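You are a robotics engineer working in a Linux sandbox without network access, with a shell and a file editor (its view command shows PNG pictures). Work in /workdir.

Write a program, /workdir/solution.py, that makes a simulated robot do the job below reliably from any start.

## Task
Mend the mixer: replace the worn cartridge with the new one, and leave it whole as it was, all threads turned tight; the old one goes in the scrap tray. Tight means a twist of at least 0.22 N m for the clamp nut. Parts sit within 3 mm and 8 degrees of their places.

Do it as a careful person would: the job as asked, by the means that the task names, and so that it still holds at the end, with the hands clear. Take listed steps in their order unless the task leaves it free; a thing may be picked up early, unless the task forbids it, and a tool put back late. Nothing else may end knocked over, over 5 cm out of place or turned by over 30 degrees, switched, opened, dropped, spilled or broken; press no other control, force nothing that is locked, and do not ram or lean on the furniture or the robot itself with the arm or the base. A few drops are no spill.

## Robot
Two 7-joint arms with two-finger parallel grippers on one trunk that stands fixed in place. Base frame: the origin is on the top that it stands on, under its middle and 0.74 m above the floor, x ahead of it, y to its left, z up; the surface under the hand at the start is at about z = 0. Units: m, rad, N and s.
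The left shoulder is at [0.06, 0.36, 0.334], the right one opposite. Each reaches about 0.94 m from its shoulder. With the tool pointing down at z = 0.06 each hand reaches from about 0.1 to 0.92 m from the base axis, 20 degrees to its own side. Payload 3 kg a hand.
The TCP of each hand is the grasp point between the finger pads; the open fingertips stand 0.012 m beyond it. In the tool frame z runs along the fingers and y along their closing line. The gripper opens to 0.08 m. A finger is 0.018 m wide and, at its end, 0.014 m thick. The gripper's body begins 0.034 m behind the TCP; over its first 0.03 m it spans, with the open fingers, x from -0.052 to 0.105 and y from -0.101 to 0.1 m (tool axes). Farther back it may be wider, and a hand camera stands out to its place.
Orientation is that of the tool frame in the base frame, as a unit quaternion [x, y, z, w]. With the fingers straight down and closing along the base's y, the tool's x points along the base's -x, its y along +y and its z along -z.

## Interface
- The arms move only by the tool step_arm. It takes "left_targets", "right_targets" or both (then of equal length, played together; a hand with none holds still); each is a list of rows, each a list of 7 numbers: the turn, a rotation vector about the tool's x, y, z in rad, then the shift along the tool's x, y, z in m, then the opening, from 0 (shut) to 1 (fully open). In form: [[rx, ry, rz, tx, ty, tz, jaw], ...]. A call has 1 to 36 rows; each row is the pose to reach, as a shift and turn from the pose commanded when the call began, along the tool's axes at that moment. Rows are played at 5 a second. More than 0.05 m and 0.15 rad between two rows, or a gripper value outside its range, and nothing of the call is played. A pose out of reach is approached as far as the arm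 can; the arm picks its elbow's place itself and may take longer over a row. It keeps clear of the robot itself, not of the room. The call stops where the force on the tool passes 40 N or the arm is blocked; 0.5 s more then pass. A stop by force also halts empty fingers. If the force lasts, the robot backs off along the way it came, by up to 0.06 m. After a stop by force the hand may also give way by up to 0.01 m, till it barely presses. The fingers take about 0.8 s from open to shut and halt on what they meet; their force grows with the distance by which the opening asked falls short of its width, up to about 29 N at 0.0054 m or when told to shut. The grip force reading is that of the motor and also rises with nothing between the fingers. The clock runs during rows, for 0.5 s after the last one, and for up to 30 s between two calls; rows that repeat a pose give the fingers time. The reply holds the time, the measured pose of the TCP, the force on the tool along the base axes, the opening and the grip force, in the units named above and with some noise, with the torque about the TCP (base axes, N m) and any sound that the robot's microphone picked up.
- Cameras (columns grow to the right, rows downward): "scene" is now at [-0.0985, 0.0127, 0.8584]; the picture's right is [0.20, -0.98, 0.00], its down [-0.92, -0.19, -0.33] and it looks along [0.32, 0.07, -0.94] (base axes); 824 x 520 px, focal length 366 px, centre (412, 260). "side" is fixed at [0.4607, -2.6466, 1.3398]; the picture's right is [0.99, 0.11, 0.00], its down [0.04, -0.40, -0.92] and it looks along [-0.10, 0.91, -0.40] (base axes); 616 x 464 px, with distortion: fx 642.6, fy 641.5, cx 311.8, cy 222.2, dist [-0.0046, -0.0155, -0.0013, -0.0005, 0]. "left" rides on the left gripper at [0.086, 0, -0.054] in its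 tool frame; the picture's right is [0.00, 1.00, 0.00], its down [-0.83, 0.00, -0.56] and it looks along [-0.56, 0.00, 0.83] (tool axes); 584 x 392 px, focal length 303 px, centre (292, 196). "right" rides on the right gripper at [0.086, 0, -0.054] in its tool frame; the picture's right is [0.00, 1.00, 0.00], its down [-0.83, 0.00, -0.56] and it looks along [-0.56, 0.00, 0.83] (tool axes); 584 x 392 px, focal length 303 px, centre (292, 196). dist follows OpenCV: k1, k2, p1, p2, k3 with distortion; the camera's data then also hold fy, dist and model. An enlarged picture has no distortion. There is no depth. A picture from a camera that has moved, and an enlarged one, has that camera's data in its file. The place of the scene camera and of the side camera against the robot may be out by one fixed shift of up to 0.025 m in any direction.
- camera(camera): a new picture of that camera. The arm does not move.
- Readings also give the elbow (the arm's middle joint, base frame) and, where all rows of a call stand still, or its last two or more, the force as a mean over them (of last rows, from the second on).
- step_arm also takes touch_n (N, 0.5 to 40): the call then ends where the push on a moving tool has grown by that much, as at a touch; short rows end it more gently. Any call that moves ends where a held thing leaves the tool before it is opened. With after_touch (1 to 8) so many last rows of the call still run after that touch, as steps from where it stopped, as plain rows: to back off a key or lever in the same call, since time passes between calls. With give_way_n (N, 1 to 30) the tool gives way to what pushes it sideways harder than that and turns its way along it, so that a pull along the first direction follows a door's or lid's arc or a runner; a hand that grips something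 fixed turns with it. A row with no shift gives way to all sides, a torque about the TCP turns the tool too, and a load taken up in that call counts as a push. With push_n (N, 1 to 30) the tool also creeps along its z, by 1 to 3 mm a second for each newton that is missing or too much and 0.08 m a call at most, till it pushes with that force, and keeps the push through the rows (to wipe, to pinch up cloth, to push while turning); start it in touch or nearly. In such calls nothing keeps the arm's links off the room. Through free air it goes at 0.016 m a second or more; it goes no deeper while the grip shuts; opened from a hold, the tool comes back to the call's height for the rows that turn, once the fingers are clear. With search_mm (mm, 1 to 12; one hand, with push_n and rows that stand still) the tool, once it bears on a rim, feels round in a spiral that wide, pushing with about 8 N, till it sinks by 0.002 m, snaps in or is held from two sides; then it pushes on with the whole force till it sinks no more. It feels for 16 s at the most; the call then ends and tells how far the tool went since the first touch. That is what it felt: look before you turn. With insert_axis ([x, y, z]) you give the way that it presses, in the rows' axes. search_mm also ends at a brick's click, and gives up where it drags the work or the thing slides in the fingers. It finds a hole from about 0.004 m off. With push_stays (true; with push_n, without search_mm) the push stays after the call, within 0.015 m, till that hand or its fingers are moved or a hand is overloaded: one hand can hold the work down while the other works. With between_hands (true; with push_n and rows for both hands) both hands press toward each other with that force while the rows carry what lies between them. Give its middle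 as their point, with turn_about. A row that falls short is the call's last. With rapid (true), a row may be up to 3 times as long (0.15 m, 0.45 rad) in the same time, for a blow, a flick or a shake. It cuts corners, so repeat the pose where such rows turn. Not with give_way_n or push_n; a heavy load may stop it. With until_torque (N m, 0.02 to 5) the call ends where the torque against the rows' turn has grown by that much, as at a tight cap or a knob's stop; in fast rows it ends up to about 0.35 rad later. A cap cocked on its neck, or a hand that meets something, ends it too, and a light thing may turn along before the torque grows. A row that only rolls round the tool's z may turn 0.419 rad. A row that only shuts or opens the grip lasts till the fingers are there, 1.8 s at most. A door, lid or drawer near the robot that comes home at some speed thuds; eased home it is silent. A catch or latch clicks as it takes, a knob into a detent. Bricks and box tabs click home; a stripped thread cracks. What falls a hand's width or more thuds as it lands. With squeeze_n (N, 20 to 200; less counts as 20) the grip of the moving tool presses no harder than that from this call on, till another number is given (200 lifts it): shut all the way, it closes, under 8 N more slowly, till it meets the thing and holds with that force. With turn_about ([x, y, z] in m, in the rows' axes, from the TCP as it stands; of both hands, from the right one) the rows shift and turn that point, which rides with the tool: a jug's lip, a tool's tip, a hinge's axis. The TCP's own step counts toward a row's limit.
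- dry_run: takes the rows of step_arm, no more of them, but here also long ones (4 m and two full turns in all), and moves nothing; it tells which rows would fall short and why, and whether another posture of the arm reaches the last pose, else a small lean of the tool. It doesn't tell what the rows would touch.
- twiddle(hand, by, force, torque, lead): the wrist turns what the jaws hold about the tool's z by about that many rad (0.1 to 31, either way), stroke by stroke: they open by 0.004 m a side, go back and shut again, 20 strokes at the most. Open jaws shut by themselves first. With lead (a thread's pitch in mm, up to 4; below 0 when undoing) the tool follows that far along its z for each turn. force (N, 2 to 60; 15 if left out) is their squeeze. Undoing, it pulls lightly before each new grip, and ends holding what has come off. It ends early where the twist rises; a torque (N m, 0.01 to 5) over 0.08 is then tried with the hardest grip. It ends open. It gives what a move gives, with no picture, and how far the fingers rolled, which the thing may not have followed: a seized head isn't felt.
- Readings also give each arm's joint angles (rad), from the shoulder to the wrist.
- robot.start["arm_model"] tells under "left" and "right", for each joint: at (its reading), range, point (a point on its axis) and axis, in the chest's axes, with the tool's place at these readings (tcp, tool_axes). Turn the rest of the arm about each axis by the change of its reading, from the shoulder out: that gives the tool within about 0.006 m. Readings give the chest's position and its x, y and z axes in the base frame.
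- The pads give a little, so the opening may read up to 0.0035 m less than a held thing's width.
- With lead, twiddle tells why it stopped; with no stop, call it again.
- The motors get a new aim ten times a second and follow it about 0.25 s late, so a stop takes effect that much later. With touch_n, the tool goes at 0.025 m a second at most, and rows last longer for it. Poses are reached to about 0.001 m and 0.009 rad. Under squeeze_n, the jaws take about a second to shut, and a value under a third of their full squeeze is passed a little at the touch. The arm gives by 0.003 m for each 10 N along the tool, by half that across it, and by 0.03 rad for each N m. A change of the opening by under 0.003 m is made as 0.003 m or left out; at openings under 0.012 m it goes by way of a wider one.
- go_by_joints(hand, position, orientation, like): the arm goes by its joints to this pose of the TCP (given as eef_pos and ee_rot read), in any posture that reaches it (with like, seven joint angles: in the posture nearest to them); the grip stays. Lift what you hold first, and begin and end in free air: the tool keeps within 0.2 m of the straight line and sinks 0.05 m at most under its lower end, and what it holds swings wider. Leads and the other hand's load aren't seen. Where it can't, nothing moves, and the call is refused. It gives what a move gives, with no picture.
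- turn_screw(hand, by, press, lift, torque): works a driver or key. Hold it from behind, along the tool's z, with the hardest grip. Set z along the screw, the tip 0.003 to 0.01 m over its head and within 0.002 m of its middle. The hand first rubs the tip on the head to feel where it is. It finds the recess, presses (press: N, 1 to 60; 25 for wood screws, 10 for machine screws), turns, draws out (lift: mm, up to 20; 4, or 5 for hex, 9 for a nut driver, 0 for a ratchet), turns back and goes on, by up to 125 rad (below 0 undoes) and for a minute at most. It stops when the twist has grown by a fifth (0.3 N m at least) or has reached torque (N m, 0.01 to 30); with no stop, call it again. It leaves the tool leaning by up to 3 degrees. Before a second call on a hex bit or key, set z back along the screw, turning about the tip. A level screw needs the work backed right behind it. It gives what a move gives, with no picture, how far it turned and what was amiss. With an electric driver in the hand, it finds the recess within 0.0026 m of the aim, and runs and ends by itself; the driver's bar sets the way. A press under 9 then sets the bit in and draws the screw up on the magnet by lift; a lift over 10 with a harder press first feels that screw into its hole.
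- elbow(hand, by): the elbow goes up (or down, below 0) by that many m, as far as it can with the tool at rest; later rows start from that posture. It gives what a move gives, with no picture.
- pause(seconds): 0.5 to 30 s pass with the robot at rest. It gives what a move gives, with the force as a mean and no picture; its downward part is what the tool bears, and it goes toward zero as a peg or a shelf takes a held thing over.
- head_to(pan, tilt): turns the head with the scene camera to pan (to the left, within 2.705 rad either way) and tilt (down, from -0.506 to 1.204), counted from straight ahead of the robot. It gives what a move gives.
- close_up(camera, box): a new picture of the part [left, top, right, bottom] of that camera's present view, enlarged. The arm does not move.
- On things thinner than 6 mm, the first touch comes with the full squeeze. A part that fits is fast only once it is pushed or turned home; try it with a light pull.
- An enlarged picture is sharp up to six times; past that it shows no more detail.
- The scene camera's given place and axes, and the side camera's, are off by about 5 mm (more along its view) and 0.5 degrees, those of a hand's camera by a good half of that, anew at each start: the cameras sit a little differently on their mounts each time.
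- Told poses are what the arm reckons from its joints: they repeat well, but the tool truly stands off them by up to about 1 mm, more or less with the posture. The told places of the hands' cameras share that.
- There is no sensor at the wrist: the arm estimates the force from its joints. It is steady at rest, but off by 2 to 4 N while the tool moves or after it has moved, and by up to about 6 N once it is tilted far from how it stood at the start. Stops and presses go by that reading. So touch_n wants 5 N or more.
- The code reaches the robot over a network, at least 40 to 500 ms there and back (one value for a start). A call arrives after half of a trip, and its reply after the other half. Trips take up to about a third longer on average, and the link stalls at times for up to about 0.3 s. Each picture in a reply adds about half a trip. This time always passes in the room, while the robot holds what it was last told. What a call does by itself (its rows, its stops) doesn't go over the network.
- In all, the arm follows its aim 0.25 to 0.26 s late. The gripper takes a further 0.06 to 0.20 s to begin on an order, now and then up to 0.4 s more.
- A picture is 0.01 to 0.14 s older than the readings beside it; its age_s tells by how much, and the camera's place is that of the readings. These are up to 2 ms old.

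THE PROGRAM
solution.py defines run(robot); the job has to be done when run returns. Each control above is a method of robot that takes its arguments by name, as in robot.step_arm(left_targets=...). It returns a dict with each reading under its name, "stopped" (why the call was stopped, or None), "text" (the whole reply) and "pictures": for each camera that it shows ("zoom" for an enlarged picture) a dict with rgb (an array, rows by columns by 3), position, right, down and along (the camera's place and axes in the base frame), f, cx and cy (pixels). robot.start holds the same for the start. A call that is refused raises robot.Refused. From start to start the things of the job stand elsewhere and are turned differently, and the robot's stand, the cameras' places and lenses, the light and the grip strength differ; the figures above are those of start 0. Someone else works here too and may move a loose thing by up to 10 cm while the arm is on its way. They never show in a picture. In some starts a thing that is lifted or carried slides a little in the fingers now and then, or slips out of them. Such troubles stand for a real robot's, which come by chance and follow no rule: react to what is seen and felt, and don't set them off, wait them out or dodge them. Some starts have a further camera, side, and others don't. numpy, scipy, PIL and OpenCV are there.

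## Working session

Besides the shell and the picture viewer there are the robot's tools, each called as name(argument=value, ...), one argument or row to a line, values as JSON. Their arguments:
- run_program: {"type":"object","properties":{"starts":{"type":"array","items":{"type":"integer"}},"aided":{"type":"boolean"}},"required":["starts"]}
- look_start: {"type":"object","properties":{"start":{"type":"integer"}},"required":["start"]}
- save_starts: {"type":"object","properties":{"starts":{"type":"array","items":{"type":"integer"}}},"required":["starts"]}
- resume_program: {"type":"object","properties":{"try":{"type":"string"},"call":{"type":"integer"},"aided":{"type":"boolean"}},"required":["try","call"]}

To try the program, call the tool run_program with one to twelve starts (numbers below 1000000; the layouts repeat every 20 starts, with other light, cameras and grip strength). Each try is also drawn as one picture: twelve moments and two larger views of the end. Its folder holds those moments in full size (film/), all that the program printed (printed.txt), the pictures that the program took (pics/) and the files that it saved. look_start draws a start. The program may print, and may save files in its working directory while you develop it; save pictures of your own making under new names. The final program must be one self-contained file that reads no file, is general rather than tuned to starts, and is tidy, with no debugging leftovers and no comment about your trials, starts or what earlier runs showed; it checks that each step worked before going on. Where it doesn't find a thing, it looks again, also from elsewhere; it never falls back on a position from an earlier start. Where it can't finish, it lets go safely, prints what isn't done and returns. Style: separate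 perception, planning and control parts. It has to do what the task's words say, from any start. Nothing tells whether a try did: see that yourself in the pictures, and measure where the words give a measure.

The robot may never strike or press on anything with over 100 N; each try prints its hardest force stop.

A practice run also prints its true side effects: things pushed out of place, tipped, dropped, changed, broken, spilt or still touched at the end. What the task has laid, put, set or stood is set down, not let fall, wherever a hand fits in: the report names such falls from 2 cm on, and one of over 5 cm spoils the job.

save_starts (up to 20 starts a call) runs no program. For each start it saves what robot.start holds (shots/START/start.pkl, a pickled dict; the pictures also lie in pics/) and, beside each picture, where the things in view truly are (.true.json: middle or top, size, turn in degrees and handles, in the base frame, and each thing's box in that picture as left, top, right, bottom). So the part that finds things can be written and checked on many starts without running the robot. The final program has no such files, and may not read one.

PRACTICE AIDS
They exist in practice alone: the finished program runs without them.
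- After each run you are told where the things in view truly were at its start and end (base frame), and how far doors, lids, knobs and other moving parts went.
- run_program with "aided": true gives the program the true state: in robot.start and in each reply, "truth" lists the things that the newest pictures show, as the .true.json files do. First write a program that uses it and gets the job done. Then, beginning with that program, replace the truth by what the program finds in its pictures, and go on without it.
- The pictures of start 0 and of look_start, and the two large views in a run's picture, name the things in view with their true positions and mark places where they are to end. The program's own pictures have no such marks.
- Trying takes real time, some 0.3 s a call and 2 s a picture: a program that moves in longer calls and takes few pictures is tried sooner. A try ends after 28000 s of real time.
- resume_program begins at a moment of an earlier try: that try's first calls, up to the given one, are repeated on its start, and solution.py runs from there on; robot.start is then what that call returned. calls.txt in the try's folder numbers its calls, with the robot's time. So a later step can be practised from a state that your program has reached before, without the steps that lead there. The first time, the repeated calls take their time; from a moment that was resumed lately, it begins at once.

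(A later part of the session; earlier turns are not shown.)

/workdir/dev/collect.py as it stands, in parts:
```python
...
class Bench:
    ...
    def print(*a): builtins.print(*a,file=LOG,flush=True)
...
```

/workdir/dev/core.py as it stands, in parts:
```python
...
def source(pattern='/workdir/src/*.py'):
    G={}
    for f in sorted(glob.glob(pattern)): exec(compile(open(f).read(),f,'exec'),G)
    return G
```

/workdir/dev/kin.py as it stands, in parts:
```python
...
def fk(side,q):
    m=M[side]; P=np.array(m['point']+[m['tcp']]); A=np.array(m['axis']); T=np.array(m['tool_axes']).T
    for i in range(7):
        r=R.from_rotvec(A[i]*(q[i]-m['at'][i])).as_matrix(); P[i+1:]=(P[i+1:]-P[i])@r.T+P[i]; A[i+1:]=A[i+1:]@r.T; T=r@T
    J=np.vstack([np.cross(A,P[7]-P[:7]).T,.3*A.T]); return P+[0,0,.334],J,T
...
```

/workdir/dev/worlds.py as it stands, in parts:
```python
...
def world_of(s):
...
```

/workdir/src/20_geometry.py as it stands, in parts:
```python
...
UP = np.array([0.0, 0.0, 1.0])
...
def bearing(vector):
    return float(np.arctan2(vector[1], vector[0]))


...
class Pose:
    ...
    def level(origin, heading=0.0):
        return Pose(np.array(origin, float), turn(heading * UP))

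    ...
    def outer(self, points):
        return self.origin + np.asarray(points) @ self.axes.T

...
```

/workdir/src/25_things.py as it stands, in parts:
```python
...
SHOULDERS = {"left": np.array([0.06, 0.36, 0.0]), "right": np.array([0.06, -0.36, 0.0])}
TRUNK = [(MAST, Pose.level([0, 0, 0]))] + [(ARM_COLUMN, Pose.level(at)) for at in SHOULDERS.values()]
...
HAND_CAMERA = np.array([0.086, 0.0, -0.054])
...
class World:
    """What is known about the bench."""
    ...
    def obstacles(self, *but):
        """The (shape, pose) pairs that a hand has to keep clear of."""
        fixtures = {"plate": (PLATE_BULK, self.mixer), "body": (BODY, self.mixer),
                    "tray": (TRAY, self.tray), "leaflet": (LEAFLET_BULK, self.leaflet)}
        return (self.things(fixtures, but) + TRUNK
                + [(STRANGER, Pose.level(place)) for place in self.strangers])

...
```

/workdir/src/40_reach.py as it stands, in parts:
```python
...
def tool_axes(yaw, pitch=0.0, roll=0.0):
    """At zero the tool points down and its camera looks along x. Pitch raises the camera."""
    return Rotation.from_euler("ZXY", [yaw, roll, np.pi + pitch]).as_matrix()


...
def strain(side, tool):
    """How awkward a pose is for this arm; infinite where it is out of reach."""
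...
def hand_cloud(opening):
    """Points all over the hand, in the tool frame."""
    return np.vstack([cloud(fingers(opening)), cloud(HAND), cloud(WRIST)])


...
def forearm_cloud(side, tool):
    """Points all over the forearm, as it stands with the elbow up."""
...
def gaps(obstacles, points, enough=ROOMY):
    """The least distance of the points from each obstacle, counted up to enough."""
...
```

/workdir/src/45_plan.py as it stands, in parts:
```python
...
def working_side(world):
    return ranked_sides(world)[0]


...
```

run_program(
  starts=[7,1,12,14,16,0],
  aided=true,
)

```text
start 7: the program ran to its end; ended at 856 s after 421 calls; force stops 0; side effects: none; picture: runs/028_start7/film.png
truly, at the start (base frame, m): new cartridge middle [0.217, 0.182, 0.036], turned -145.0 degrees; cover sleeve middle [0.182, 0.0, 0.104], turned -90.0 degrees; mixer lever middle [0.152, 0.0, 0.139], turned -90.0 degrees; scrap tray top [0.159, -0.24, 0.004], turned -98.0 degrees; mixer leaflet middle [0.505, 0.009, 0.133], turned -84.0 degrees
truly, at the end (base frame, m): new cartridge middle [0.18, 0.0, 0.104], turned -91.0 degrees; cover sleeve middle [0.182, 0.0, 0.105], turned -40.0 degrees; mixer lever middle [0.152, 0.0, 0.139], turned -90.0 degrees; worn cartridge middle [0.157, -0.246, 0.04], turned -169.0 degrees; scrap tray top [0.159, -0.24, 0.004], turned -98.0 degrees
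The mixer is whole again, and the worn cartridge is in the scrap tray.
cpu 32 calls 421

start 1: the program ran to its end; ended at 904 s after 450 calls; force stops 0; side effects: none; picture: runs/028_start1/film.png
truly, at the start (base frame, m): new cartridge middle [0.174, -0.03, 0.036], turned -22.0 degrees; cover sleeve middle [0.182, 0.1, 0.104], turned -90.0 degrees; mixer lever middle [0.152, 0.1, 0.139], turned -90.0 degrees; scrap tray top [0.101, -0.131, 0.004], turned -89.0 degrees; mixer leaflet middle [0.406, 0.104, 0.133], turned -101.0 degrees
truly, at the end (base frame, m): new cartridge middle [0.181, 0.1, 0.104], turned -89.0 degrees; cover sleeve middle [0.182, 0.1, 0.104], turned -96.0 degrees; mixer lever middle [0.152, 0.1, 0.139], turned -90.0 degrees; worn cartridge middle [0.098, -0.132, 0.04], turned -106.0 degrees; scrap tray top [0.101, -0.131, 0.004], turned -89.0 degrees
trying again: something is in the way of the pressure ring
The mixer is whole again, and the worn cartridge is in the scrap tray.
cpu 42 calls 450

start 12: the program ran to its end; ended at 931 s after 451 calls; force stops 0; side effects: none; picture: runs/028_start12/film.png
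truly, at the start (base frame, m): new cartridge middle [0.152, 0.129, 0.036], turned 9.0 degrees; cover sleeve middle [0.282, 0.1, 0.104], turned -90.0 degrees; mixer lever middle [0.252, 0.1, 0.139], turned -90.0 degrees; scrap tray top [0.192, -0.117, 0.004], turned -115.0 degrees; mixer leaflet middle [0.527, 0.047, 0.133], turned -100.0 degrees
truly, at the end (base frame, m): cover sleeve middle [0.282, 0.1, 0.104], turned -121.0 degrees; mixer lever middle [0.252, 0.1, 0.139], turned -90.0 degrees; worn cartridge middle [0.2, -0.099, 0.04], turned 36.0 degrees; scrap tray top [0.192, -0.117, 0.004], turned -115.0 degrees
trying again: a part slipped out of the right hand
trying again: a part slipped out of the right hand
trying again: a part slipped out of the right hand
The mixer is whole again, and the worn cartridge is in the scrap tray.
cpu 63 calls 451

start 14: the program ran to its end; ended at 780 s after 372 calls; force stops 0; side effects: none; picture: runs/028_start14/film.png
truly, at the start (base frame, m): new cartridge middle [0.262, 0.3, 0.036], turned 29.0 degrees; cover sleeve middle [0.282, 0.15, 0.104], turned -90.0 degrees; mixer lever middle [0.252, 0.15, 0.139], turned -90.0 degrees; scrap tray top [0.304, -0.017, 0.004], turned -74.0 degrees; mixer leaflet middle [0.628, 0.011, 0.133], turned -87.0 degrees; scrap tray middle [0.304, -0.017, 0.014], turned -74.0 degrees
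truly, at the end (base frame, m): cover sleeve middle [0.282, 0.15, 0.104], turned -68.0 degrees; mixer lever middle [0.252, 0.15, 0.139], turned -90.0 degrees; worn cartridge middle [0.303, -0.018, 0.04], turned -85.0 degrees; scrap tray top [0.304, -0.017, 0.004], turned -74.0 degrees
trying again: the fingers did not close on the pressure ring
The mixer is whole again, and the worn cartridge is in the scrap tray.
cpu 27 calls 372

start 16: the program ran to its end; ended at 822 s after 398 calls; force stops 0; side effects: none; picture: runs/028_start16/film.png
truly, at the start (base frame, m): new cartridge middle [0.075, -0.075, 0.036], turned 115.0 degrees; cover sleeve middle [0.282, 0.0, 0.104], turned -90.0 degrees; mixer lever middle [0.252, 0.0, 0.139], turned -90.0 degrees; scrap tray top [0.385, -0.144, 0.004], turned -105.0 degrees; mixer leaflet middle [0.614, 0.008, 0.133], turned -80.0 degrees; scrap tray middle [0.385, -0.144, 0.014], turned -105.0 degrees
truly, at the end (base frame, m): cover sleeve middle [0.282, 0.0, 0.104], turned -72.0 degrees; mixer lever middle [0.252, 0.0, 0.139], turned -90.0 degrees; worn cartridge middle [0.383, -0.145, 0.04], turned -89.0 degrees; scrap tray top [0.385, -0.144, 0.004], turned -105.0 degrees
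The mixer is whole again, and the worn cartridge is in the scrap tray.
cpu 24 calls 398

start 0: the program ran to its end; ended at 860 s after 418 calls; force stops 0; side effects: none; picture: runs/028_start0/film.png
truly, at the start (base frame, m): new cartridge middle [0.147, 0.134, 0.036], turned 20.0 degrees; cover sleeve middle [0.282, 0.0, 0.104], turned -90.0 degrees; mixer lever middle [0.252, 0.0, 0.139], turned -90.0 degrees; scrap tray top [0.168, -0.143, 0.004], turned -115.0 degrees; mixer leaflet middle [0.551, -0.066, 0.133], turned -91.0 degrees
truly, at the end (base frame, m): new cartridge middle [0.281, 0.0, 0.104], turned -90.0 degrees; cover sleeve middle [0.282, 0.0, 0.104], turned -91.0 degrees; mixer lever middle [0.252, 0.0, 0.139], turned -90.0 degrees; worn cartridge middle [0.168, -0.141, 0.04], turned -115.0 degrees; scrap tray top [0.168, -0.143, 0.004], turned -115.0 degrees
The mixer is whole again, and the worn cartridge is in the scrap tray.
cpu 42 calls 418
```

```bash
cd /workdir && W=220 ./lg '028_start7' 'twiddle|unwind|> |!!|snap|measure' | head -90
```

```text
## 028_start7
 16 29.3 > survey
 21 38.0 > set_aside lever
 24 48.3 > unwind
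 36 68.3 > put_on_bench
 45 82.0 > set_aside sleeve
 55 98.1 > put_on_bench
 64 112.1 > set_aside nut
 70 121.1 > unscrew
 74 137.0 . twiddle fingers rolled: -2.409 [181.6 0.7 111. ] [0.3, 0.9, -0.9] q 0.9 0.0 0.34
 79 154.9 . twiddle fingers rolled: -2.409 [181.8 0.4 110.7] [-0.3, -0.2, -0.3] q 0.84 0.0 0.4
 80 155.9 > unwind
 91 183.9 . twiddle fingers rolled: -2.409 [182.4 0.3 110.6] [1.8, -0.6, -1.0] q 1.13 0.0 0.12
 96 202.1 . twiddle fingers rolled: -2.409 [181.4 0.8 110.3] [2.7, 0.8, 0.2] q 1.02 0.0 0.22
 101 219.9 . twiddle fingers rolled: -2.409 [182.5 -0.1 111.9] [0.2, -0.6, -0.5] q 0.96 -0.0 0.28
 106 238.2 . twiddle fingers rolled: -2.409 [182.1 0.4 111.3] [0.3, -1.5, -1.8] q 0.89 -0.0 0.36
 111 256.3 . twiddle fingers rolled: -2.409 [182. 0.3 111.1] [1.2, -0.9, -0.6] q 0.83 0.0 0.42
 112 257.3 > unwind
 123 283.2 . twiddle it has come off its thread and is still held fingers rolled: -2.409 [182.4 0.4 116.8] [1.8, -1.0, -3.2] q 1.09 -0.02 0.16
 128 292.7 > put_on_bench
 137 307.8 > set_aside ring
 147 323.3 > put_on_bench
 156 337.4 > scrap
 156 337.4 > survey
 163 353.2 > unwind
 175 371.8 > put_on_bench
 184 384.8 > survey
 188 391.6 > pick_up old
 212 435.3 > put_in_tray
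 221 451.5 > inspect old [ 160.3 -241.6 41.5]
 224 454.1 > fit new
 224 454.1 > pick_up new
 224 454.1 > inspect new [216.2 183.5 35.2]
 250 511.8 > insert new
 260 526.1 = measure_on_mixer new m0.58 at[181.8 0.7 68.2] tilt 0 ERR[-0.7 0.7 0.2] dh 0.7 (true tilt 0)
 260 526.1 > fit ring
 260 526.1 > pick_up ring
 262 530.3 > unwind
 275 550.7 > insert ring
 285 565.0 = measure_on_mixer ring m0.49 at[181.6 0.7 100.8] tilt 0 ERR[-0.4 -0.3 0.8] (true tilt 0)
 285 565.0 > fit nut
 285 565.0 > pick_up nut
 296 581.8 > insert nut
 298 585.1 > unwind
 309 601.6 > screw_down
 319 621.0 . twiddle fingers rolled: 2.409 [182.5 0.4 110.6] [0.1, -1.6, 0.3] q 1.13 0.0 0.12
 324 636.5 . twiddle fingers rolled: 2.409 [183.1 0.7 110.1] [1.2, -0.7, -2.4] q 1.03 0.0 0.21
 329 652.3 . twiddle fingers rolled: 2.409 [181.7 -0.5 110.5] [-2.3, -0.4, -1.9] q 0.95 0.0 0.29
 334 667.7 . twiddle fingers rolled: 2.409 [182.3 0.5 109.6] [-0.3, -1.1, -0.3] q 0.89 0.0 0.35
 339 683.4 . twiddle fingers rolled: 2.409 [182.1 0.4 110.5] [0.9, -0.7, -1.4] q 0.83 0.0 0.41
 340 684.4 > unwind
 351 709.8 . twiddle fingers rolled: 2.409 [182.7 0.5 110.2] [0.9, -1.8, -2.2] q 1.12 0.0 0.12
 356 725.4 . twiddle fingers rolled: 2.409 [181.9 0. 109.8] [1.9, -1.3, -1.0] q 1.02 0.0 0.22
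 361 751.2 . twiddle the twist at the wrist rose to the torque asked for fingers rolled: 1.641 [182.4 1. 109.2] [1.2, -1.1, -2.1] q 0.92 0.01 0.33
 365 769.7 . twiddle the twist at the wrist rose to the torque asked for fingers rolled: 0.0 [182. 0.6 110.4] [-0.6, -1.7, -0.2] q 0.88 0.0 0.36
 368 773.2 = measure_on_mixer nut m0.59 at[181.7 0.6 91.9] tilt 0 ERR[-0.3 0.6 -0.1] (true tilt 0)
 368 773.2 > fit sleeve
 368 773.2 > pick_up sleeve
 379 791.3 > insert sleeve
 381 794.7 > unwind
 391 810.7 . step_arm {'push_n': 15} heard: snap [182.1 1. 105.9] [-2.0, -6.0, 15.4] q 1.17 0.02 0.08
 394 815.2 = measure_on_mixer sleeve m0.54 at[181.7 0.6 88.6] tilt 0 ERR[-0.3 0.6 -0.4] (true tilt 0)
 394 815.2 > fit lever
 394 815.2 > pick_up lever
 405 832.0 > insert lever
 414 844.4 . step_arm {'push_n': 22} heard: snap [182. 0.3 138.8] [-2.3, -6.9, 19.1] q 1.08 -0.1 0.18
 417 848.6 = measure_on_mixer lever m0.63 at[181.7 0.6 124. ] tilt 0 ERR[-0.1 0.6 1. ] dh -0.2 (true tilt 0)
 417 848.6 > finish
 417 848.6 > survey
```

View /workdir/runs/028_start7/film.png

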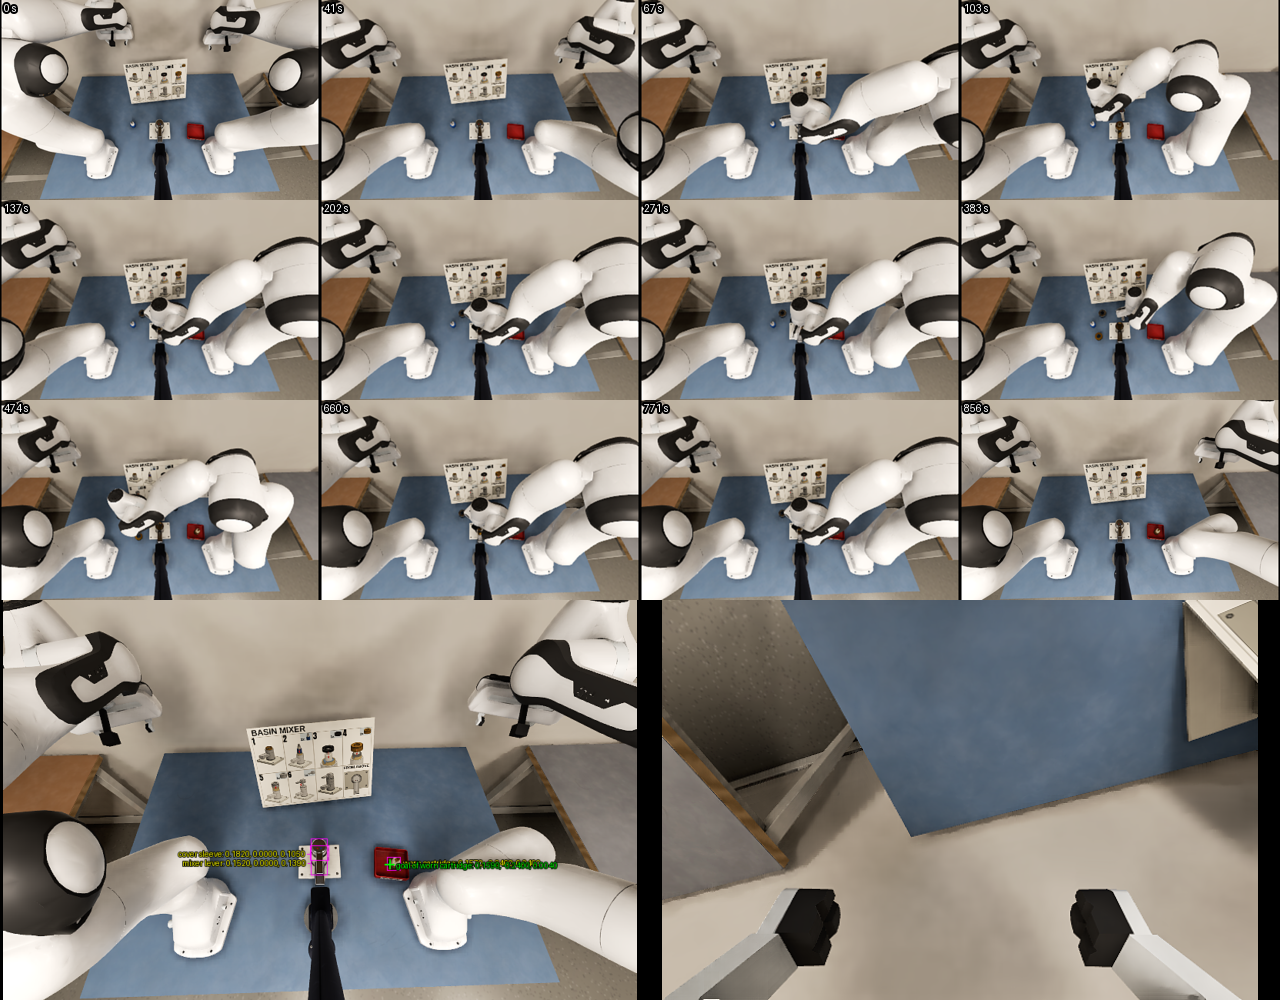

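```bash
cd /workdir && for s in 1 14; do echo == $s; grep -v dry_run runs/028_start$s/log.txt | grep -B12 -A22 '!!' | cut -c1-210 | head -48; done
```

```text
== 1
 133  317.1      . step_arm {'touch_n': 7.0} TOUCH [279.8 320.3  14.8] [-0.2, 0.7, -0.1] q 1.08 0.98 0.23
 136  320.5      = find_again nut m0.54(0.54,0.90,1.00) at[279.2 320.2  -0.1] tilt 0 ERR[ 0.2  0.2 -0.1] (true tilt 0)
 136  320.5  > set_aside ring
 138  324.4    = go right [182.9 100.6 114.5] twist,pitch,roll [25. -0. -0.] q 0.87 0.01 0.43
 146  337.3    = find_in_hand m0.43(0.43,1.00,1.00)
 146  337.3    = check_hold ring [-1.2 -0.2 15.3] lean -0.3 o 0.0371 at[183.3 100.5 153. ] tilt 0 ERR[ 0.3  0.5 -0. ] (true tilt 0)
 146  337.3    > put_on_bench
 148  342.6      = go right [ 79.8 196.7  18.7] twist,pitch,roll [ -2. -12.   0.] q 1.09 0.38 0.38
 149  342.6      = is_bare True
 150  342.6      = find_in_hand m0.51(0.51,0.96,1.00)
 150  342.6      = check_hold ring [-1.2 -0.1 15.1] lean -0.3 o 0.0371 at[ 79.4 184.2  82.9] tilt 12 ERR~[ 0.4  1.1 -0.2] (true tilt 12)
 151  346.4      . step_arm {'touch_n': 12.0} TOUCH [ 79.3 190.8  44.6] [-2.0, 1.2, -0.4] q 1.2 0.54 0.25
 151  346.4      !! put_on_bench something is in the way of the pressure ring
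 151  346.4  > recover
 155  353.7    = find_in_hand m0.48(0.48,0.96,1.00)
 155  353.7    = check_hold ring [-1.  -0.  15.4] lean -0.3 o 0.0371 at[ 79.8 195.8  83.5] tilt 12 ERR~[-0.1  1.7 -0.6] (true tilt 12)
 155  353.7    > put_on_bench
 182  369.1      = go right [202.1 297.8  18.8] twist,pitch,roll [-57. -12.  -0.] q 0.69 0.77 0.67
 183  369.1      = is_bare True
 184  369.1      = find_in_hand m0.65(0.65,0.79,1.00)
 184  369.1      = check_hold ring [-0.7 -0.1 15.9] lean -0.3 o 0.0371 at[210.8 289.   82.4] tilt 13 ERR~[-0.4  1.2 -0.8] (true tilt 12)
 189  381.5  > set_aside ring
 189  381.5    > inspect ring [200.1 300.1   6.6]
 191  384.1      = go right [238.4 207.7 160. ] twist,pitch,roll [-40.  -0.   0.] q 0.67 0.45 0.62
 192  384.1      = examine ring 1 m0.70 at[202.5 299.8   0.1] tilt 0 ERR[ 1.5 -0.2  0.1] (true tilt 0)
 192  384.1    = inspect at[202.5 299.8   0.1] tilt 0 ERR[ 1.5 -0.2  0.1] (true tilt 0)
 192  384.1  > scrap
 192  384.1    > survey
 196  394.7      = find_tray m0.55(0.55,0.98,1.00) [ 100.5 -131.2   -0. ] true [0.101, -0.131, 0.004]
 199  404.5    > unwind
 201  408.9      . go_by_joints   [182.3 100.  330.3] [-1.0, -0.5, -0.1] q 1.28 -0.21 0.02
 203  411.8    = go right [182.9 100.6 117. ] twist,pitch,roll [25. -0. -0.] q 1.21 0.00 0.10
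 211  424.5    = find_in_hand m0.47(0.47,0.99,0.85)
 211  424.5    = check_hold old [ 0.2 -0.3 48.2] lean 0.0 o 0.023 at[182.3  99.9 115.8] tilt 0 ERR[ 0.8 -0.1 -0.2] (true tilt 0)
 211  424.5    > put_on_bench
== 14
 191  422.7      = find_in_hand m0.51(0.51,0.97,0.87)
 191  422.7      = check_hold new [ 0.2  0.4 49.3] lean -0.2 o 0.023 at[261.2 301.2  80. ] tilt 0 ERR[-0.  -0.2 -1. ] dh 0.7 (true tilt 0)
 191  422.7    > insert new
 193  428.0      = go right [281.8 150.4 164.3] twist,pitch,roll [46.  0. -0.] q 0.82 0.28 0.35
 194  428.0      = find_in_hand m0.55(0.55,0.97,0.87)
 194  428.0      = check_hold new [ 0.2  0.4 50. ] lean -0.2 o 0.023 at[280.8 150.7 113.8] tilt 0 ERR[-0.7 -0.3 -1.2] dh 0.1 (true tilt 0)
 198  435.7      . step_arm {'touch_n': 7.0} TOUCH [282.1 150.4 117.2] [-0.9, -0.5, 1.6] q 0.84 0.38 0.31
 201  439.1    = measure_on_mixer new m0.60 at[281.2 150.5  67.3] tilt 0 ERR[-0.3  0.5 -0.7] dh 0.4 (true tilt 0)
 201  439.1  > fit ring
 201  439.1    > pick_up ring
 203  443.0      = go right [399.9 200.2  14.4] twist,pitch,roll [-3.  0. -0.] q 0.72 0.67 0.34
 204  443.0      = find_again ring m0.67(0.67,1.00,1.00) at[399.8 200.2  -0.2] tilt 0 ERR[-1.2  0.2 -0.2] (true tilt 0)
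 209  450.5      !! pick_up the fingers did not close on the pressure ring
 209  450.5  > recover
 211  453.4  > fit ring
 211  453.4    > pick_up ring
 211  453.4      > inspect ring [400.  200.2   4.9]
 213  454.9        = go right [400.  200.2 100. ] twist,pitch,roll [-9. -0.  0.] q 0.70 0.66 0.35
 214  454.9        = examine ring 1 m0.01 at[426.2 186.1  18.5] tilt 90 ERR[-40.8  -3.9  18.5] (true tilt 0)
 214  454.9      = inspect None
 214  454.9      > hunt ring [400.  200.2   4.9]
 216  458.6        = go right [400.  200.2 240. ] twist,pitch,roll [-9. -0.  0.] q 0.65 0.45 0.43
 217  458.6        = find_anywhere ring m0.63 [465. 191.  -0.] t0 | m0.43 [686. 441.  19.] t90 | m0.23 [347. 530.  18.] t90 TRUE [0.467, 0.19, 0.005] 0
 217  458.6        > inspect ring [465.4 190.5   5. ]
 219  464.5          = go right [465.4 190.5 100. ] twist,pitch,roll [-14.  -0.   0.] q 0.65 0.73 0.34
 220  464.5          = examine ring 1 m0.70 at[465.8 190.4  -0.2] tilt 1 ERR[-1.2  0.4 -0.2] (true tilt 0)
 220  464.5        = inspect at[465.8 190.4  -0.2] tilt 1 ERR[-1.2  0.4 -0.2] (true tilt 0)
 222  467.4      = go right [465.8 190.5  14.3] twist,pitch,roll [17.  0. -1.] q 0.74 0.73 0.22
 223  467.4      = find_again ring m0.65(0.65,1.00,1.00) at[465.7 190.6  -0.3] tilt 1 ERR[-1.3  0.6 -0.3] (true tilt 0)
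 231  480.7      = find_in_hand m0.40(0.40,1.00,1.00)
 231  480.7      = check_hold ring [-0.5  0.2 14.8] lean -0.1 o 0.0361 at[465.5 191.6  80.1] tilt 1 ERR[-0.5 -0.4  0.1] (true tilt 0)
 231  480.7    > insert ring
 233  484.0      = go right [281.  149.8 168.3] twist,pitch,roll [26.  0. -0.] q 0.81 0.27 0.35
 234  484.0      = find_in_hand m0.45(0.45,1.00,0.99)
 234  484.0      = check_hold ring [-0.6  0.3 15.7] lean -0.1 o 0.0361 at[280.7 150.9 153.3] tilt 0 ERR[-0.3 -0.1 -0.7] (true tilt 1)
```

```bash
cd /workdir && grep -v dry_run runs/028_start12/log.txt | grep -B4 -A16 '!!' | cut -c1-200 | head -80
```

```text
  41   75.3  > set_aside sleeve
  43   78.6    = go right [282.3  98.9 106. ] twist,pitch,roll [24. -0.  0.] q 0.90 0.12 0.22
  49   89.7    . step_arm {'touch_n': 35.0}  heard: pop [283.  99. 120.] [-0.1, 0.2, -2.5] q 0.91 0.26 0.2
  50   91.3    . step_arm  stopped in row 7 (right hand): the held thing left the tool; the commanded pose is now the measured one [282.7  98.6 171.3] [-0.6, 1.0, -1.5] q 0.89 0.14 0.22
  50   91.3    !! set_aside a part slipped out of the right hand
  50   91.3  > recover
  52   94.2  > set_aside sleeve
  52   94.2    > hunt sleeve [282.7  98.6 171.3]
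  54   96.2      = go right [282.7  98.6 240. ] twist,pitch,roll [19. -0.  0.] q 0.88 0.01 0.24
  55   96.2      = find_anywhere sleeve m0.60 [281.  97.  91.] t2 | m0.35 [374. 441.  27.] t90 | m0.26 [310. 123.  27.] t90 TRUE [0.282, 0.1, 0.105] 0
  55   96.2      > inspect sleeve [281.   97.1 107.2]
  57  102.3        = go right [281.   97.1 248.5] twist,pitch,roll [19. -0.  0.] q 0.88 -0.01 0.24
  58  102.3        = examine sleeve 1 m0.70 at[281.2  97.5  91.1] tilt 1 ERR[-0.8 -2.5  2.1] (true tilt 0)
  60  109.0        = go right [281.3  97.7 217.1] twist,pitch,roll [-71.  -0.   0.] q 0.86 0.05 0.26
  61  109.0        = examine sleeve 2 m0.36 at[283.2  97.6  90.6] tilt 1 ERR[ 1.2 -2.4  1.6] (true tilt 0)
  67  125.7        = go left [283.1  97.8 216.6] twist,pitch,roll [ 5. -0.  0.] q 0.39 -0.50 0.53
  69  130.4        = go left [296.5 113.  250. ] twist,pitch,roll [-89.  -0.   0.] q 0.66 -0.54 0.15
  73  136.7        = go left [262.3  98.9 250. ] twist,pitch,roll [52. -0.  0.] q 0.29 -0.70 0.67
  76  140.8        = go left [328.5 118.  240. ] twist,pitch,roll [-25.  -0.   0.] q 0.39 -0.47 0.37
  77  140.8        = calibrate [-1.2 -2.4 -1.5] [-0.9 -4.4  2.6] mixer [282.3  98.9   0. ] 179.8 at[282.3  98.9  88. ] tilt 0 ERR[ 0.3 -1.1 -1. ] (true tilt 0)
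  79  143.1        = go left [283.1  97.8 216.6] twist,pitch,roll [-18.  -0.   0.] q 0.45 -0.49 0.47
--
  80  143.1    > pick_up sleeve
  86  160.8      = go right [282.5  98.8 107.1] twist,pitch,roll [-18.   0.  -1.] q 0.70 0.12 0.42
  87  160.8      = find_again sleeve m0.60(0.60,1.00,0.90) at[282.4  98.1  89.5] tilt 1 ERR[ 0.4 -1.9  0.5] (true tilt 0)
  94  173.7      . step_arm  stopped in row 6 (right hand): the held thing left the tool; the commanded pose is now the measured one [282.3  98.2 172.1] [-0.4, -0.1, -2.3] q 0.74 0.14 0.38
  94  173.7      !! pick_up a part slipped out of the right hand
  94  173.7  > recover
  96  176.5  > set_aside sleeve
  96  176.5    > hunt sleeve [282.6  98.2 172.2]
  98  179.0      = go right [282.6  98.2 240. ] twist,pitch,roll [-3. -0.  0.] q 0.72 0.01 0.40
  99  179.0      = find_anywhere sleeve m0.61 [282.  97.  91.] t1 | m0.33 [235. 450.  27.] t90 | m0.31 [306. 133.  27.] t90 TRUE [0.282, 0.1, 0.105] 0
  99  179.0      > inspect sleeve [281.8  97.1 107.2]
 101  184.7        = go right [281.8  97.1 248.5] twist,pitch,roll [-3. -0.  0.] q 0.72 -0.01 0.40
 102  184.7        = examine sleeve 1 m0.69 at[281.5  97.   91.2] tilt 1 ERR[-0.5 -3.   2.2] (true tilt 0)
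 104  191.3        = go right [281.7  97.4 217.1] twist,pitch,roll [87. -0.  0.] q 0.70 0.04 0.42
 105  191.3        = examine sleeve 2 m0.33 at[281.1  99.1  91.1] tilt 0 ERR[-0.9 -0.9  2.1] (true tilt 0)
 108  201.3        = go right [281.1  99.  217.1] twist,pitch,roll [-93.  -0.   0.] q 0.60 0.05 0.52
 109  201.3        = examine sleeve 3 m0.46 at[283.2  98.1  90.5] tilt 0 ERR[ 1.2 -1.9  1.5] (true tilt 0)
 109  201.3      = inspect at[282.5  98.4  90.5] tilt 0 ERR[ 0.5 -1.6  1.5] (true tilt 0)
 109  201.3    > pick_up sleeve
 111  208.1      = go right [282.4  98.5 108.5] twist,pitch,roll [-26.   0.  -0.] q 0.64 0.12 0.48
 112  208.1      = find_again sleeve m0.64(0.64,0.98,0.91) at[282.4  97.6  90.2] tilt 0 ERR[ 0.4 -2.4  1.2] (true tilt 0)
 119  221.0      . step_arm  stopped in row 5 (right hand): the held thing left the tool; the commanded pose is now the measured one [282.3  97.4 170.6] [-1.9, 1.4, -1.3] q 0.64 0.16 0.48
 119  221.0      !! pick_up a part slipped out of the right hand
 119  221.0  > recover
 121  223.8  > set_aside sleeve
 121  223.8    > hunt sleeve [282.4  97.4 170.6]
 123  225.9      = go right [282.4  97.4 240. ] twist,pitch,roll [-26.  -0.   0.] q 0.62 0.01 0.50
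 124  225.9      = find_anywhere sleeve m0.56 [282.  97.  91.] t1 | m0.33 [460. 398.  27.] t90 | m0.22 [614. 479.  27.] t90 TRUE [0.282, 0.1, 0.105] 0
 124  225.9      > inspect sleeve [282.2  97.2 107.4]
 126  231.8        = go right [282.2  97.2 248.5] twist,pitch,roll [-26.  -0.   0.] q 0.62 -0.01 0.50
 127  231.8        = examine sleeve 1 m0.69 at[282.2  97.4  91.1] tilt 1 ERR[ 0.2 -2.6  2.1] (true tilt 0)
 129  238.6        = go right [282.3  97.6 217.1] twist,pitch,roll [64. -0.  0.] q 0.61 0.05 0.51
 130  238.6        = examine sleeve 2 m0.34 at[281.2  98.8  90.7] tilt 0 ERR[-0.8 -1.2  1.7] (true tilt 0)
 136  255.2        = go left [281.3  98.9 216.7] twist,pitch,roll [-40.  -0.   0.] q 0.54 -0.47 0.37
 137  255.2        = examine sleeve 3 m0.45 at[282.7 100.8  90.4] tilt 0 ERR[0.7 0.8 1.4] (true tilt 0)
 137  255.2      = inspect at[282.4  99.5  90.4] tilt 0 ERR[ 0.4 -0.5  1.4] (true tilt 0)
 137  255.2    > pick_up sleeve
 143  272.7      = go right [282.6  99.5 108.4] twist,pitch,roll [-19.  -0.   0.] q 0.77 0.11 0.34
 144  272.7      = find_again sleeve m0.62(0.62,1.00,0.91) at[282.   98.   90.2] tilt 0 ERR[-0.  -2.   1.2] (true tilt 0)
```

```bash
cd /workdir && cat src/25_things.py | sed -n 95,161p; cat dev/kin.py; sed -n 148,153p runs/028_start1/calls.txt | cut -c1-200; grep -c . runs/028_start1/calls.txt; sed -n '/^ 155 /,/^ 182 /p' runs/028_start1/log.txt | cut -c1-170 | head -12
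```

```text
                     Block((0.02, -0.015, -0.075), (0.106, 0.015, -0.034)),
                     Block((-0.055, -0.03, -0.11), (-0.03, 0.03, -0.045))], spacing=0.013)
WRIST = Shape(blocks=[Block((-0.05, -0.06, -0.27), (0.05, 0.06, -0.12))], spacing=0.03)

# The forearm, from the wrist's hinge: x toward the elbow, y along the hinge
HINGE_BACK, HINGE_OFFSET = 0.207, 0.088
FOREARM = Shape(blocks=[Block((-0.065, -0.14, -0.065), (0.12, 0.14, 0.065)),
                        Block((0.12, -0.11, -0.075), (0.3, 0.11, 0.075))], spacing=0.018)


@lru_cache(maxsize=64)
def fingers(opening):
    """The two fingers in the tool frame."""
    gap, blocks = opening / 2, []
    for inner, outer, half, top, tip in ((0.0, 0.015, 0.0095, -0.012, 0.012),
                                         (0.005, 0.028, 0.011, -0.034, -0.012)):
        blocks += [Block((-half, gap + inner, top), (half, gap + outer, tip)),
                   Block((-half, -gap - outer, top), (half, -gap - inner, tip))]
    return Shape(blocks=blocks, spacing=0.006)


@dataclass
class World:
    """What is known about the bench."""
    mixer: Pose = None                             # on its axis at bench level, x along the spout
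    tray: Pose = None
    leaflet: Pose = None                           # middle of its foot edge, x pointing into it
    fitted: list = field(default_factory=list)     # parts on their seats, lowest first
    loose: dict = field(default_factory=dict)      # the poses of the other parts, where known
    strangers: list = field(default_factory=list)  # places found taken by something not yet named
    bench: np.ndarray = None                       # map of the bench top
    bare: np.ndarray = None                        # map of the distance from what is not bare bench

    @property
    def summit(self):
        """The height of the mixer as it stands."""
        return max([BODY.high[2]] + [PARTS[name].seat + PARTS[name].height for name in self.fitted])

    def seat(self, name):
        return self.mixer.shifted(PARTS[name].seat * UP)

    def things(self, fixtures, but):
        poses = {**{name: self.seat(name) for name in self.fitted}, **self.loose}
        things = {**{name: (PARTS[name].shape, pose) for name, pose in poses.items()}, **fixtures}
        return [thing for name, thing in things.items() if name not in but and thing[1] is not None]

    def sights(self, *but):
        """The (shape, pose) pairs that show in pictures."""
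        fixtures = {"plate": (PLATE, self.mixer), "body": (BODY, self.mixer),
                    "tray": (TRAY, self.tray), "leaflet": (LEAFLET, self.leaflet)}
        return self.things(fixtures, but)

    def obstacles(self, *but):
        """The (shape, pose) pairs that a hand has to keep clear of."""
        fixtures = {"plate": (PLATE_BULK, self.mixer), "body": (BODY, self.mixer),
                    "tray": (TRAY, self.tray), "leaflet": (LEAFLET_BULK, self.leaflet)}
        return (self.things(fixtures, but) + TRUNK
                + [(STRANGER, Pose.level(place)) for place in self.strangers])

    def floor(self, point):
        """The height of what lies under this point."""
        for shape, pose, height in ((PLATE_BULK, self.mixer, PLATE_TOP), (TRAY, self.tray, TRAY_FLOOR)):
            if pose is not None:
                local = pose.inner(point)[:2]
                if (local > shape.low[:2]).all() and (local < shape.high[:2]).all():
                    return height
        return 0.0
import pickle,numpy as np
from scipy.spatial.transform import Rotation as R
M=pickle.load(open('/workdir/shots/0/start.pkl','rb'))['arm_model']
def fk(side,q):
    m=M[side]; P=np.array(m['point']+[m['tcp']]); A=np.array(m['axis']); T=np.array(m['tool_axes']).T
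    for i in range(7):
        r=R.from_rotvec(A[i]*(q[i]-m['at'][i])).as_matrix(); P[i+1:]=(P[i+1:]-P[i])@r.T+P[i]; A[i+1:]=A[i+1:]@r.T; T=r@T
    J=np.vstack([np.cross(A,P[7]-P[:7]).T,.3*A.T]); return P+[0,0,.334],J,T
if __name__=='__main__':
  np.set_printoptions(suppress=True,precision=3,linewidth=170)
  for tag,q in [('stop7',(0.148,.04,1.072,2.786,-.115,.339,0)),('stop7',(.024,.035,1.199,2.787,-.098,.34,0)),('ok7',(.49,.007,.75,2.793,-.01,.34,0)),('stop8',(-.264,.253,1.19,2.635,-.548,.464,0)),('stop19',(-.024,.171,.976,2.644,-.384,.422,0)),('ok wound',(-.43,.45,1.33,2.59,-.84,.61,0)),('ok tight',(.77,.11,.23,2.65,-.09,.38,0)),('ok l1',(-0.005,0.705,1.241,2.4,-1.054,0.792,0)),('start',M['right']['at'])]:
    P,J,T=fk('right',q); U,S,V=np.linalg.svd(J); print(tag,P[7],'elbow',P[3],S[-2:],U[:,-1])
148 342.6 s step_arm
149 342.7 s close_up
150 342.8 s close_up
151 346.4 s step_arm
152 348.5 s pause
153 351.9 s step_arm
450
 155  353.7    = find_in_hand m0.48(0.48,0.96,1.00)
 155  353.7    = check_hold ring [-1.  -0.  15.4] lean -0.3 o 0.0371 at[ 79.8 195.8  83.5] tilt 12 ERR~[-0.1  1.7 -0.6] (true tilt 12)
 155  353.7    > put_on_bench
 156  353.7      . dry_run   (row 4: the arm would meet the other arm; short by 0.007 m and 0.0 rad; another posture of the arm reaches the
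 157  353.7      . dry_run   (row 3: the arm would meet the other arm; short by 0.007 m and 0.0 rad; another posture of the arm reaches the
 158  353.7      . dry_run   (row 3: the arm would meet the other arm; short by 0.007 m and 0.0 rad; another posture of the arm reaches the
 159  353.7      . dry_run   (row 4: the arm would meet the other arm; short by 0.007 m and 0.0 rad; another posture of the arm reaches the
 160  353.7      . dry_run   (row 4: the arm would meet the other arm; short by 0.026 m and 0.0 rad; another posture of the arm reaches the
 161  353.7      . dry_run   (row 4: the arm would meet the other arm; short by 0.007 m and 0.0 rad; another posture of the arm reaches the
 162  353.7      . dry_run   (row 4: the arm would meet the other arm; short by 0.036 m and 0.0 rad; another posture of the arm reaches the
 163  353.7      . dry_run   (row 5: the arm would meet the other arm; short by 0.021 m and 0.0 rad; another posture of the arm reaches the
 164  353.7      . dry_run   (row 4: the arm would meet the other arm; short by 0.036 m and 0.0 rad; another posture of the arm reaches the
```

```bash
cd /workdir && grep -n -B3 -A8 "^MAST" src/25_things.py; cd dev; python3 - <<'E'
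from kin import *
from scipy.optimize import least_squares
np.set_printoptions(suppress=True,precision=3,linewidth=170)
def ik(p,want,q3,q0):
    def f(x):
        q=np.r_[x[:2],q3,x[2:]]; P,J,T=fk('right',q)
        return np.r_[P[7]-p,.3*R.from_matrix(T@want.T).as_rotvec()]
    s=least_squares(f,np.delete(q0,2)); return np.r_[s.x[:2],q3,s.x[2:]],s.cost
for p,q3 in (((.0793,.1908,.0446),.25),((.0798,.18,.097),.38)):
    p=np.array(p); az=np.arctan2(p[1]+.36,p[0]-.06)
    want=R.from_euler('ZXY',[az+np.radians(2),0,np.pi-np.radians(12)]).as_matrix()
    q,c=ik(p,want,q3,np.array([1.2,.5,0,2.2,0,.8,0])); P,J,T=fk('right',q); print(q,c); print(P)
E
python3 - <<'E'
import json,glob
fs=sorted(glob.glob('/workdir/runs/028_start1/film/*')); print(fs)
E
```

```text
81-                             Block((0.14, -0.22, 0), (0.2, 0.22, 0.24)),
82-                             Block((0, -0.22, 0), (0.2, 0.22, 0.01))], spacing=0.05)
83-STRANGER = Shape([(0, 0), (0.035, 0), (0.035, 0.072), (0, 0.072)], spacing=0.02)
84:MAST = Shape([(0, 0), (0.05, 0), (0.05, 0.9), (0, 0.9)], spacing=0.02)
85-ARM_COLUMN = Shape([(0, 0), (0.095, 0), (0.095, 0.22), (0.13, 0.22), (0.13, 0.45), (0, 0.45)],
86-                   spacing=0.02)
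87-SHOULDERS = {"left": np.array([0.06, 0.36, 0.0]), "right": np.array([0.06, -0.36, 0.0])}
88-TRUNK = [(MAST, Pose.level([0, 0, 0]))] + [(ARM_COLUMN, Pose.level(at)) for at in SHOULDERS.values()]
89-
90-
91-# The hand, in the tool frame
92-HAND_CAMERA = np.array([0.086, 0.0, -0.054])
[ 1.193  0.541  0.25   2.282 -0.634  0.155  0.443] 1.2957481141335717e-27
[[ 0.06  -0.36   0.334]
 [ 0.06  -0.36   0.334]
 [ 0.12  -0.209  0.605]
 [ 0.126 -0.138  0.564]
 [ 0.117  0.07   0.231]
 [ 0.117  0.07   0.231]
 [ 0.079  0.17   0.142]
 [ 0.079  0.191  0.045]]
[ 1.083  0.386  0.38   2.368 -0.501  0.231  0.332] 1.3459442475133688e-15
[[ 0.06  -0.36   0.334]
 [ 0.06  -0.36   0.334]
 [ 0.116 -0.255  0.627]
 [ 0.122 -0.178  0.598]
 [ 0.108  0.056  0.282]
 [ 0.108  0.056  0.282]
 [ 0.08   0.159  0.195]
 [ 0.08   0.18   0.097]]
['/workdir/runs/028_start1/film/00_0s.png', '/workdir/runs/028_start1/film/01_29s.png', '/workdir/runs/028_start1/film/02_67s.png', '/workdir/runs/028_start1/film/03_93s.png', '/workdir/runs/028_start1/film/04_141s.png', '/workdir/runs/028_start1/film/05_194s.png', '/workdir/runs/028_start1/film/06_293s.png', '/workdir/runs/028_start1/film/07_365s.png', '/workdir/runs/028_start1/film/08_507s.png', '/workdir/runs/028_start1/film/09_628s.png', '/workdir/runs/028_start1/film/10_825s.png', '/workdir/runs/028_start1/film/11_904s.png']
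```

```bash
cd /workdir/dev && cat core.py worlds.py | head -50; python3 - <<'E'
from core import *
source(globals()) if 'Pose' not in globals() else None
np.set_printoptions(suppress=True,precision=3,linewidth=170)
W=World(mixer=Pose.level([.182,.1,0],np.pi),fitted=['old'])
for p in ((.0793,.1908,.0446),(.0798,.1967,.0187)):
    p=np.array(p); az=np.arctan2(p[1]+.36,p[0]-.06)
    tool=Pose(p,tool_axes(az+np.radians(2),np.radians(-12)))
    print('camera',tool.outer(HAND_CAMERA))
    ob=W.obstacles()
    print(gaps(ob,tool.outer(hand_cloud(.065)),.1), gaps(ob,forearm_cloud('right',tool),.1))
E
```

```text
# dev: load the sources as one module
import glob,sys,os
sys.path.insert(0,'/workdir/dev')
def source(pattern='/workdir/src/*.py'):
    G={}
    for f in sorted(glob.glob(pattern)): exec(compile(open(f).read(),f,'exec'),G)
    return G
from core import source
import numpy as np, json, glob, time, itertools
G=source('/workdir/src/[1234]*.py'); globals().update(G)
np.set_printoptions(suppress=True,precision=3,linewidth=170)
def world_of(s):
    T={t['name']:t for t in json.load(open(glob.glob(f'/workdir/shots/{s}/pics/*scene.true.json')[0]))['things']}
    t=T['scrap tray']; L=T['mixer leaflet']; h=np.radians(L['yaw']+90); n=T['new cartridge']
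    W=World(mixer=Pose.level([*T['cover sleeve']['centre'][:2],0],np.pi),tray=Pose.level([*t.get('top',t.get('centre'))[:2],0],np.radians(t['yaw'])),
      leaflet=Pose.level(np.array([*L['centre'][:2],0])-.0965*unit(h),h),fitted=['old',*STACK])
    W.loose['new']=Pose.level([*n['centre'][:2],0],np.radians(n['yaw']-90))
    X,Y=np.meshgrid(MAP_X,MAP_Y,indexing='ij'); W.bare=np.minimum(.6-X,.55-abs(Y))
    return WTraceback (most recent call last):
  File "<stdin>", line 2, in <module>
  File "/workdir/dev/core.py", line 6, in source
    for f in sorted(glob.glob(pattern)): exec(compile(open(f).read(),f,'exec'),G)
                    ~~~~~~~~~^^^^^^^^^
    return list(iglob(pathname, root_dir=root_dir, dir_fd=dir_fd, recursive=recursive,
                ~~~~~^^^^^^^^^^^^^^^^^^^^^^^^^^^^^^^^^^^^^^^^^^^^^^^^^^^^^^^^^^^^^^^^^
                      include_hidden=include_hidden))
                      ^^^^^^^^^^^^^^^^^^^^^^^^^^^^^^
    root_dir = pathname[:0]
               ~~~~~~~~^^^^
KeyError: slice(None, 0, None)
```

View /workdir/runs/028_start1/film/07_365s.png

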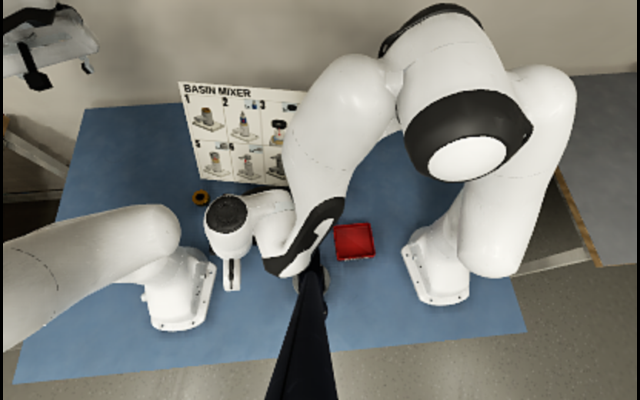

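```bash
cd /workdir/dev && python3 - <<'E'
from worlds import *
W=World(mixer=Pose.level([.182,.1,0],np.pi),fitted=['old'])
for p in ((.0793,.1908,.0446),(.0798,.1967,.0187)):
    p=np.array(p); az=np.arctan2(p[1]+.36,p[0]-.06)
    tool=Pose(p,tool_axes(az+np.radians(2),np.radians(-12)))
    print('camera',tool.outer(HAND_CAMERA))
    ob=W.obstacles()
    print(gaps(ob,tool.outer(hand_cloud(.065)),.1), gaps(ob,forearm_cloud('right',tool),.1))
# forearm-to-mast gap for the poses that the job needs
for s in range(20):
    W=world_of(s); side=working_side(W); out=[]
    for nm,p in (('mixer',W.mixer.origin+.11*UP),('new',W.loose['new'].origin+.049*UP),('tray',W.tray.origin+.05*UP)):
        g=[]
        for sd in ('right','left'):
            t=Pose(p,tool_axes(bearing(p-SHOULDERS[sd])))
            g.append('%4.0f'%(1000*gaps(TRUNK[:1],forearm_cloud(sd,t),.1)[0]) if strain(sd,t)<np.inf else '   -')
        out.append(nm+' '+' '.join(g))
    print(s,side,' | '.join(out))
E
```

```text
camera [0.079 0.095 0.08 ]
[ 0.028  0.025 -0.001  0.041  0.026  0.1  ] [ 0.03   0.1    0.044 -0.042  0.075  0.031]
camera [0.08  0.101 0.054]
[0.029 0.017 0.002 0.047 0.024 0.1  ] [ 0.016  0.1    0.021 -0.04   0.072  0.035]
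0 right mixer   50   50 | new  -46    - | tray    -  -44
1 right mixer  -39    - | new  -16  -31 | tray    -  -40
2 right mixer   21   89 | new   96  100 | tray  -29  -48
3 right mixer    5   37 | new   20    - | tray  100   60
4 right mixer   21   89 | new   80  100 | tray    -   -3
5 right mixer   21   89 | new  -42  -26 | tray    -   29
6 right mixer   21   89 | new  -45    - | tray   69    5
7 right mixer  -17  -17 | new  -23    - | tray    -  -42
8 right mixer   50   50 | new   16    - | tray    -  -43
9 right mixer   50   50 | new  -43    - | tray    -    2
10 right mixer   19  100 | new   84  100 | tray   85   82
11 right mixer   21   89 | new   22    - | tray    -   -7
12 right mixer   21   89 | new  -44    - | tray    -  -36
13 right mixer   19  100 | new   36    - | tray  100   58
14 right mixer   19  100 | new    3    - | tray   68   56
15 right mixer  -18    - | new   60   72 | tray    -  -45
16 right mixer   50   50 | new    -  -42 | tray  100   86
17 right mixer   19  100 | new   45    - | tray    -  -24
18 right mixer   21   89 | new  -47    - | tray   95   17
19 right mixer   50   50 | new    -  -41 | tray  100   49
```

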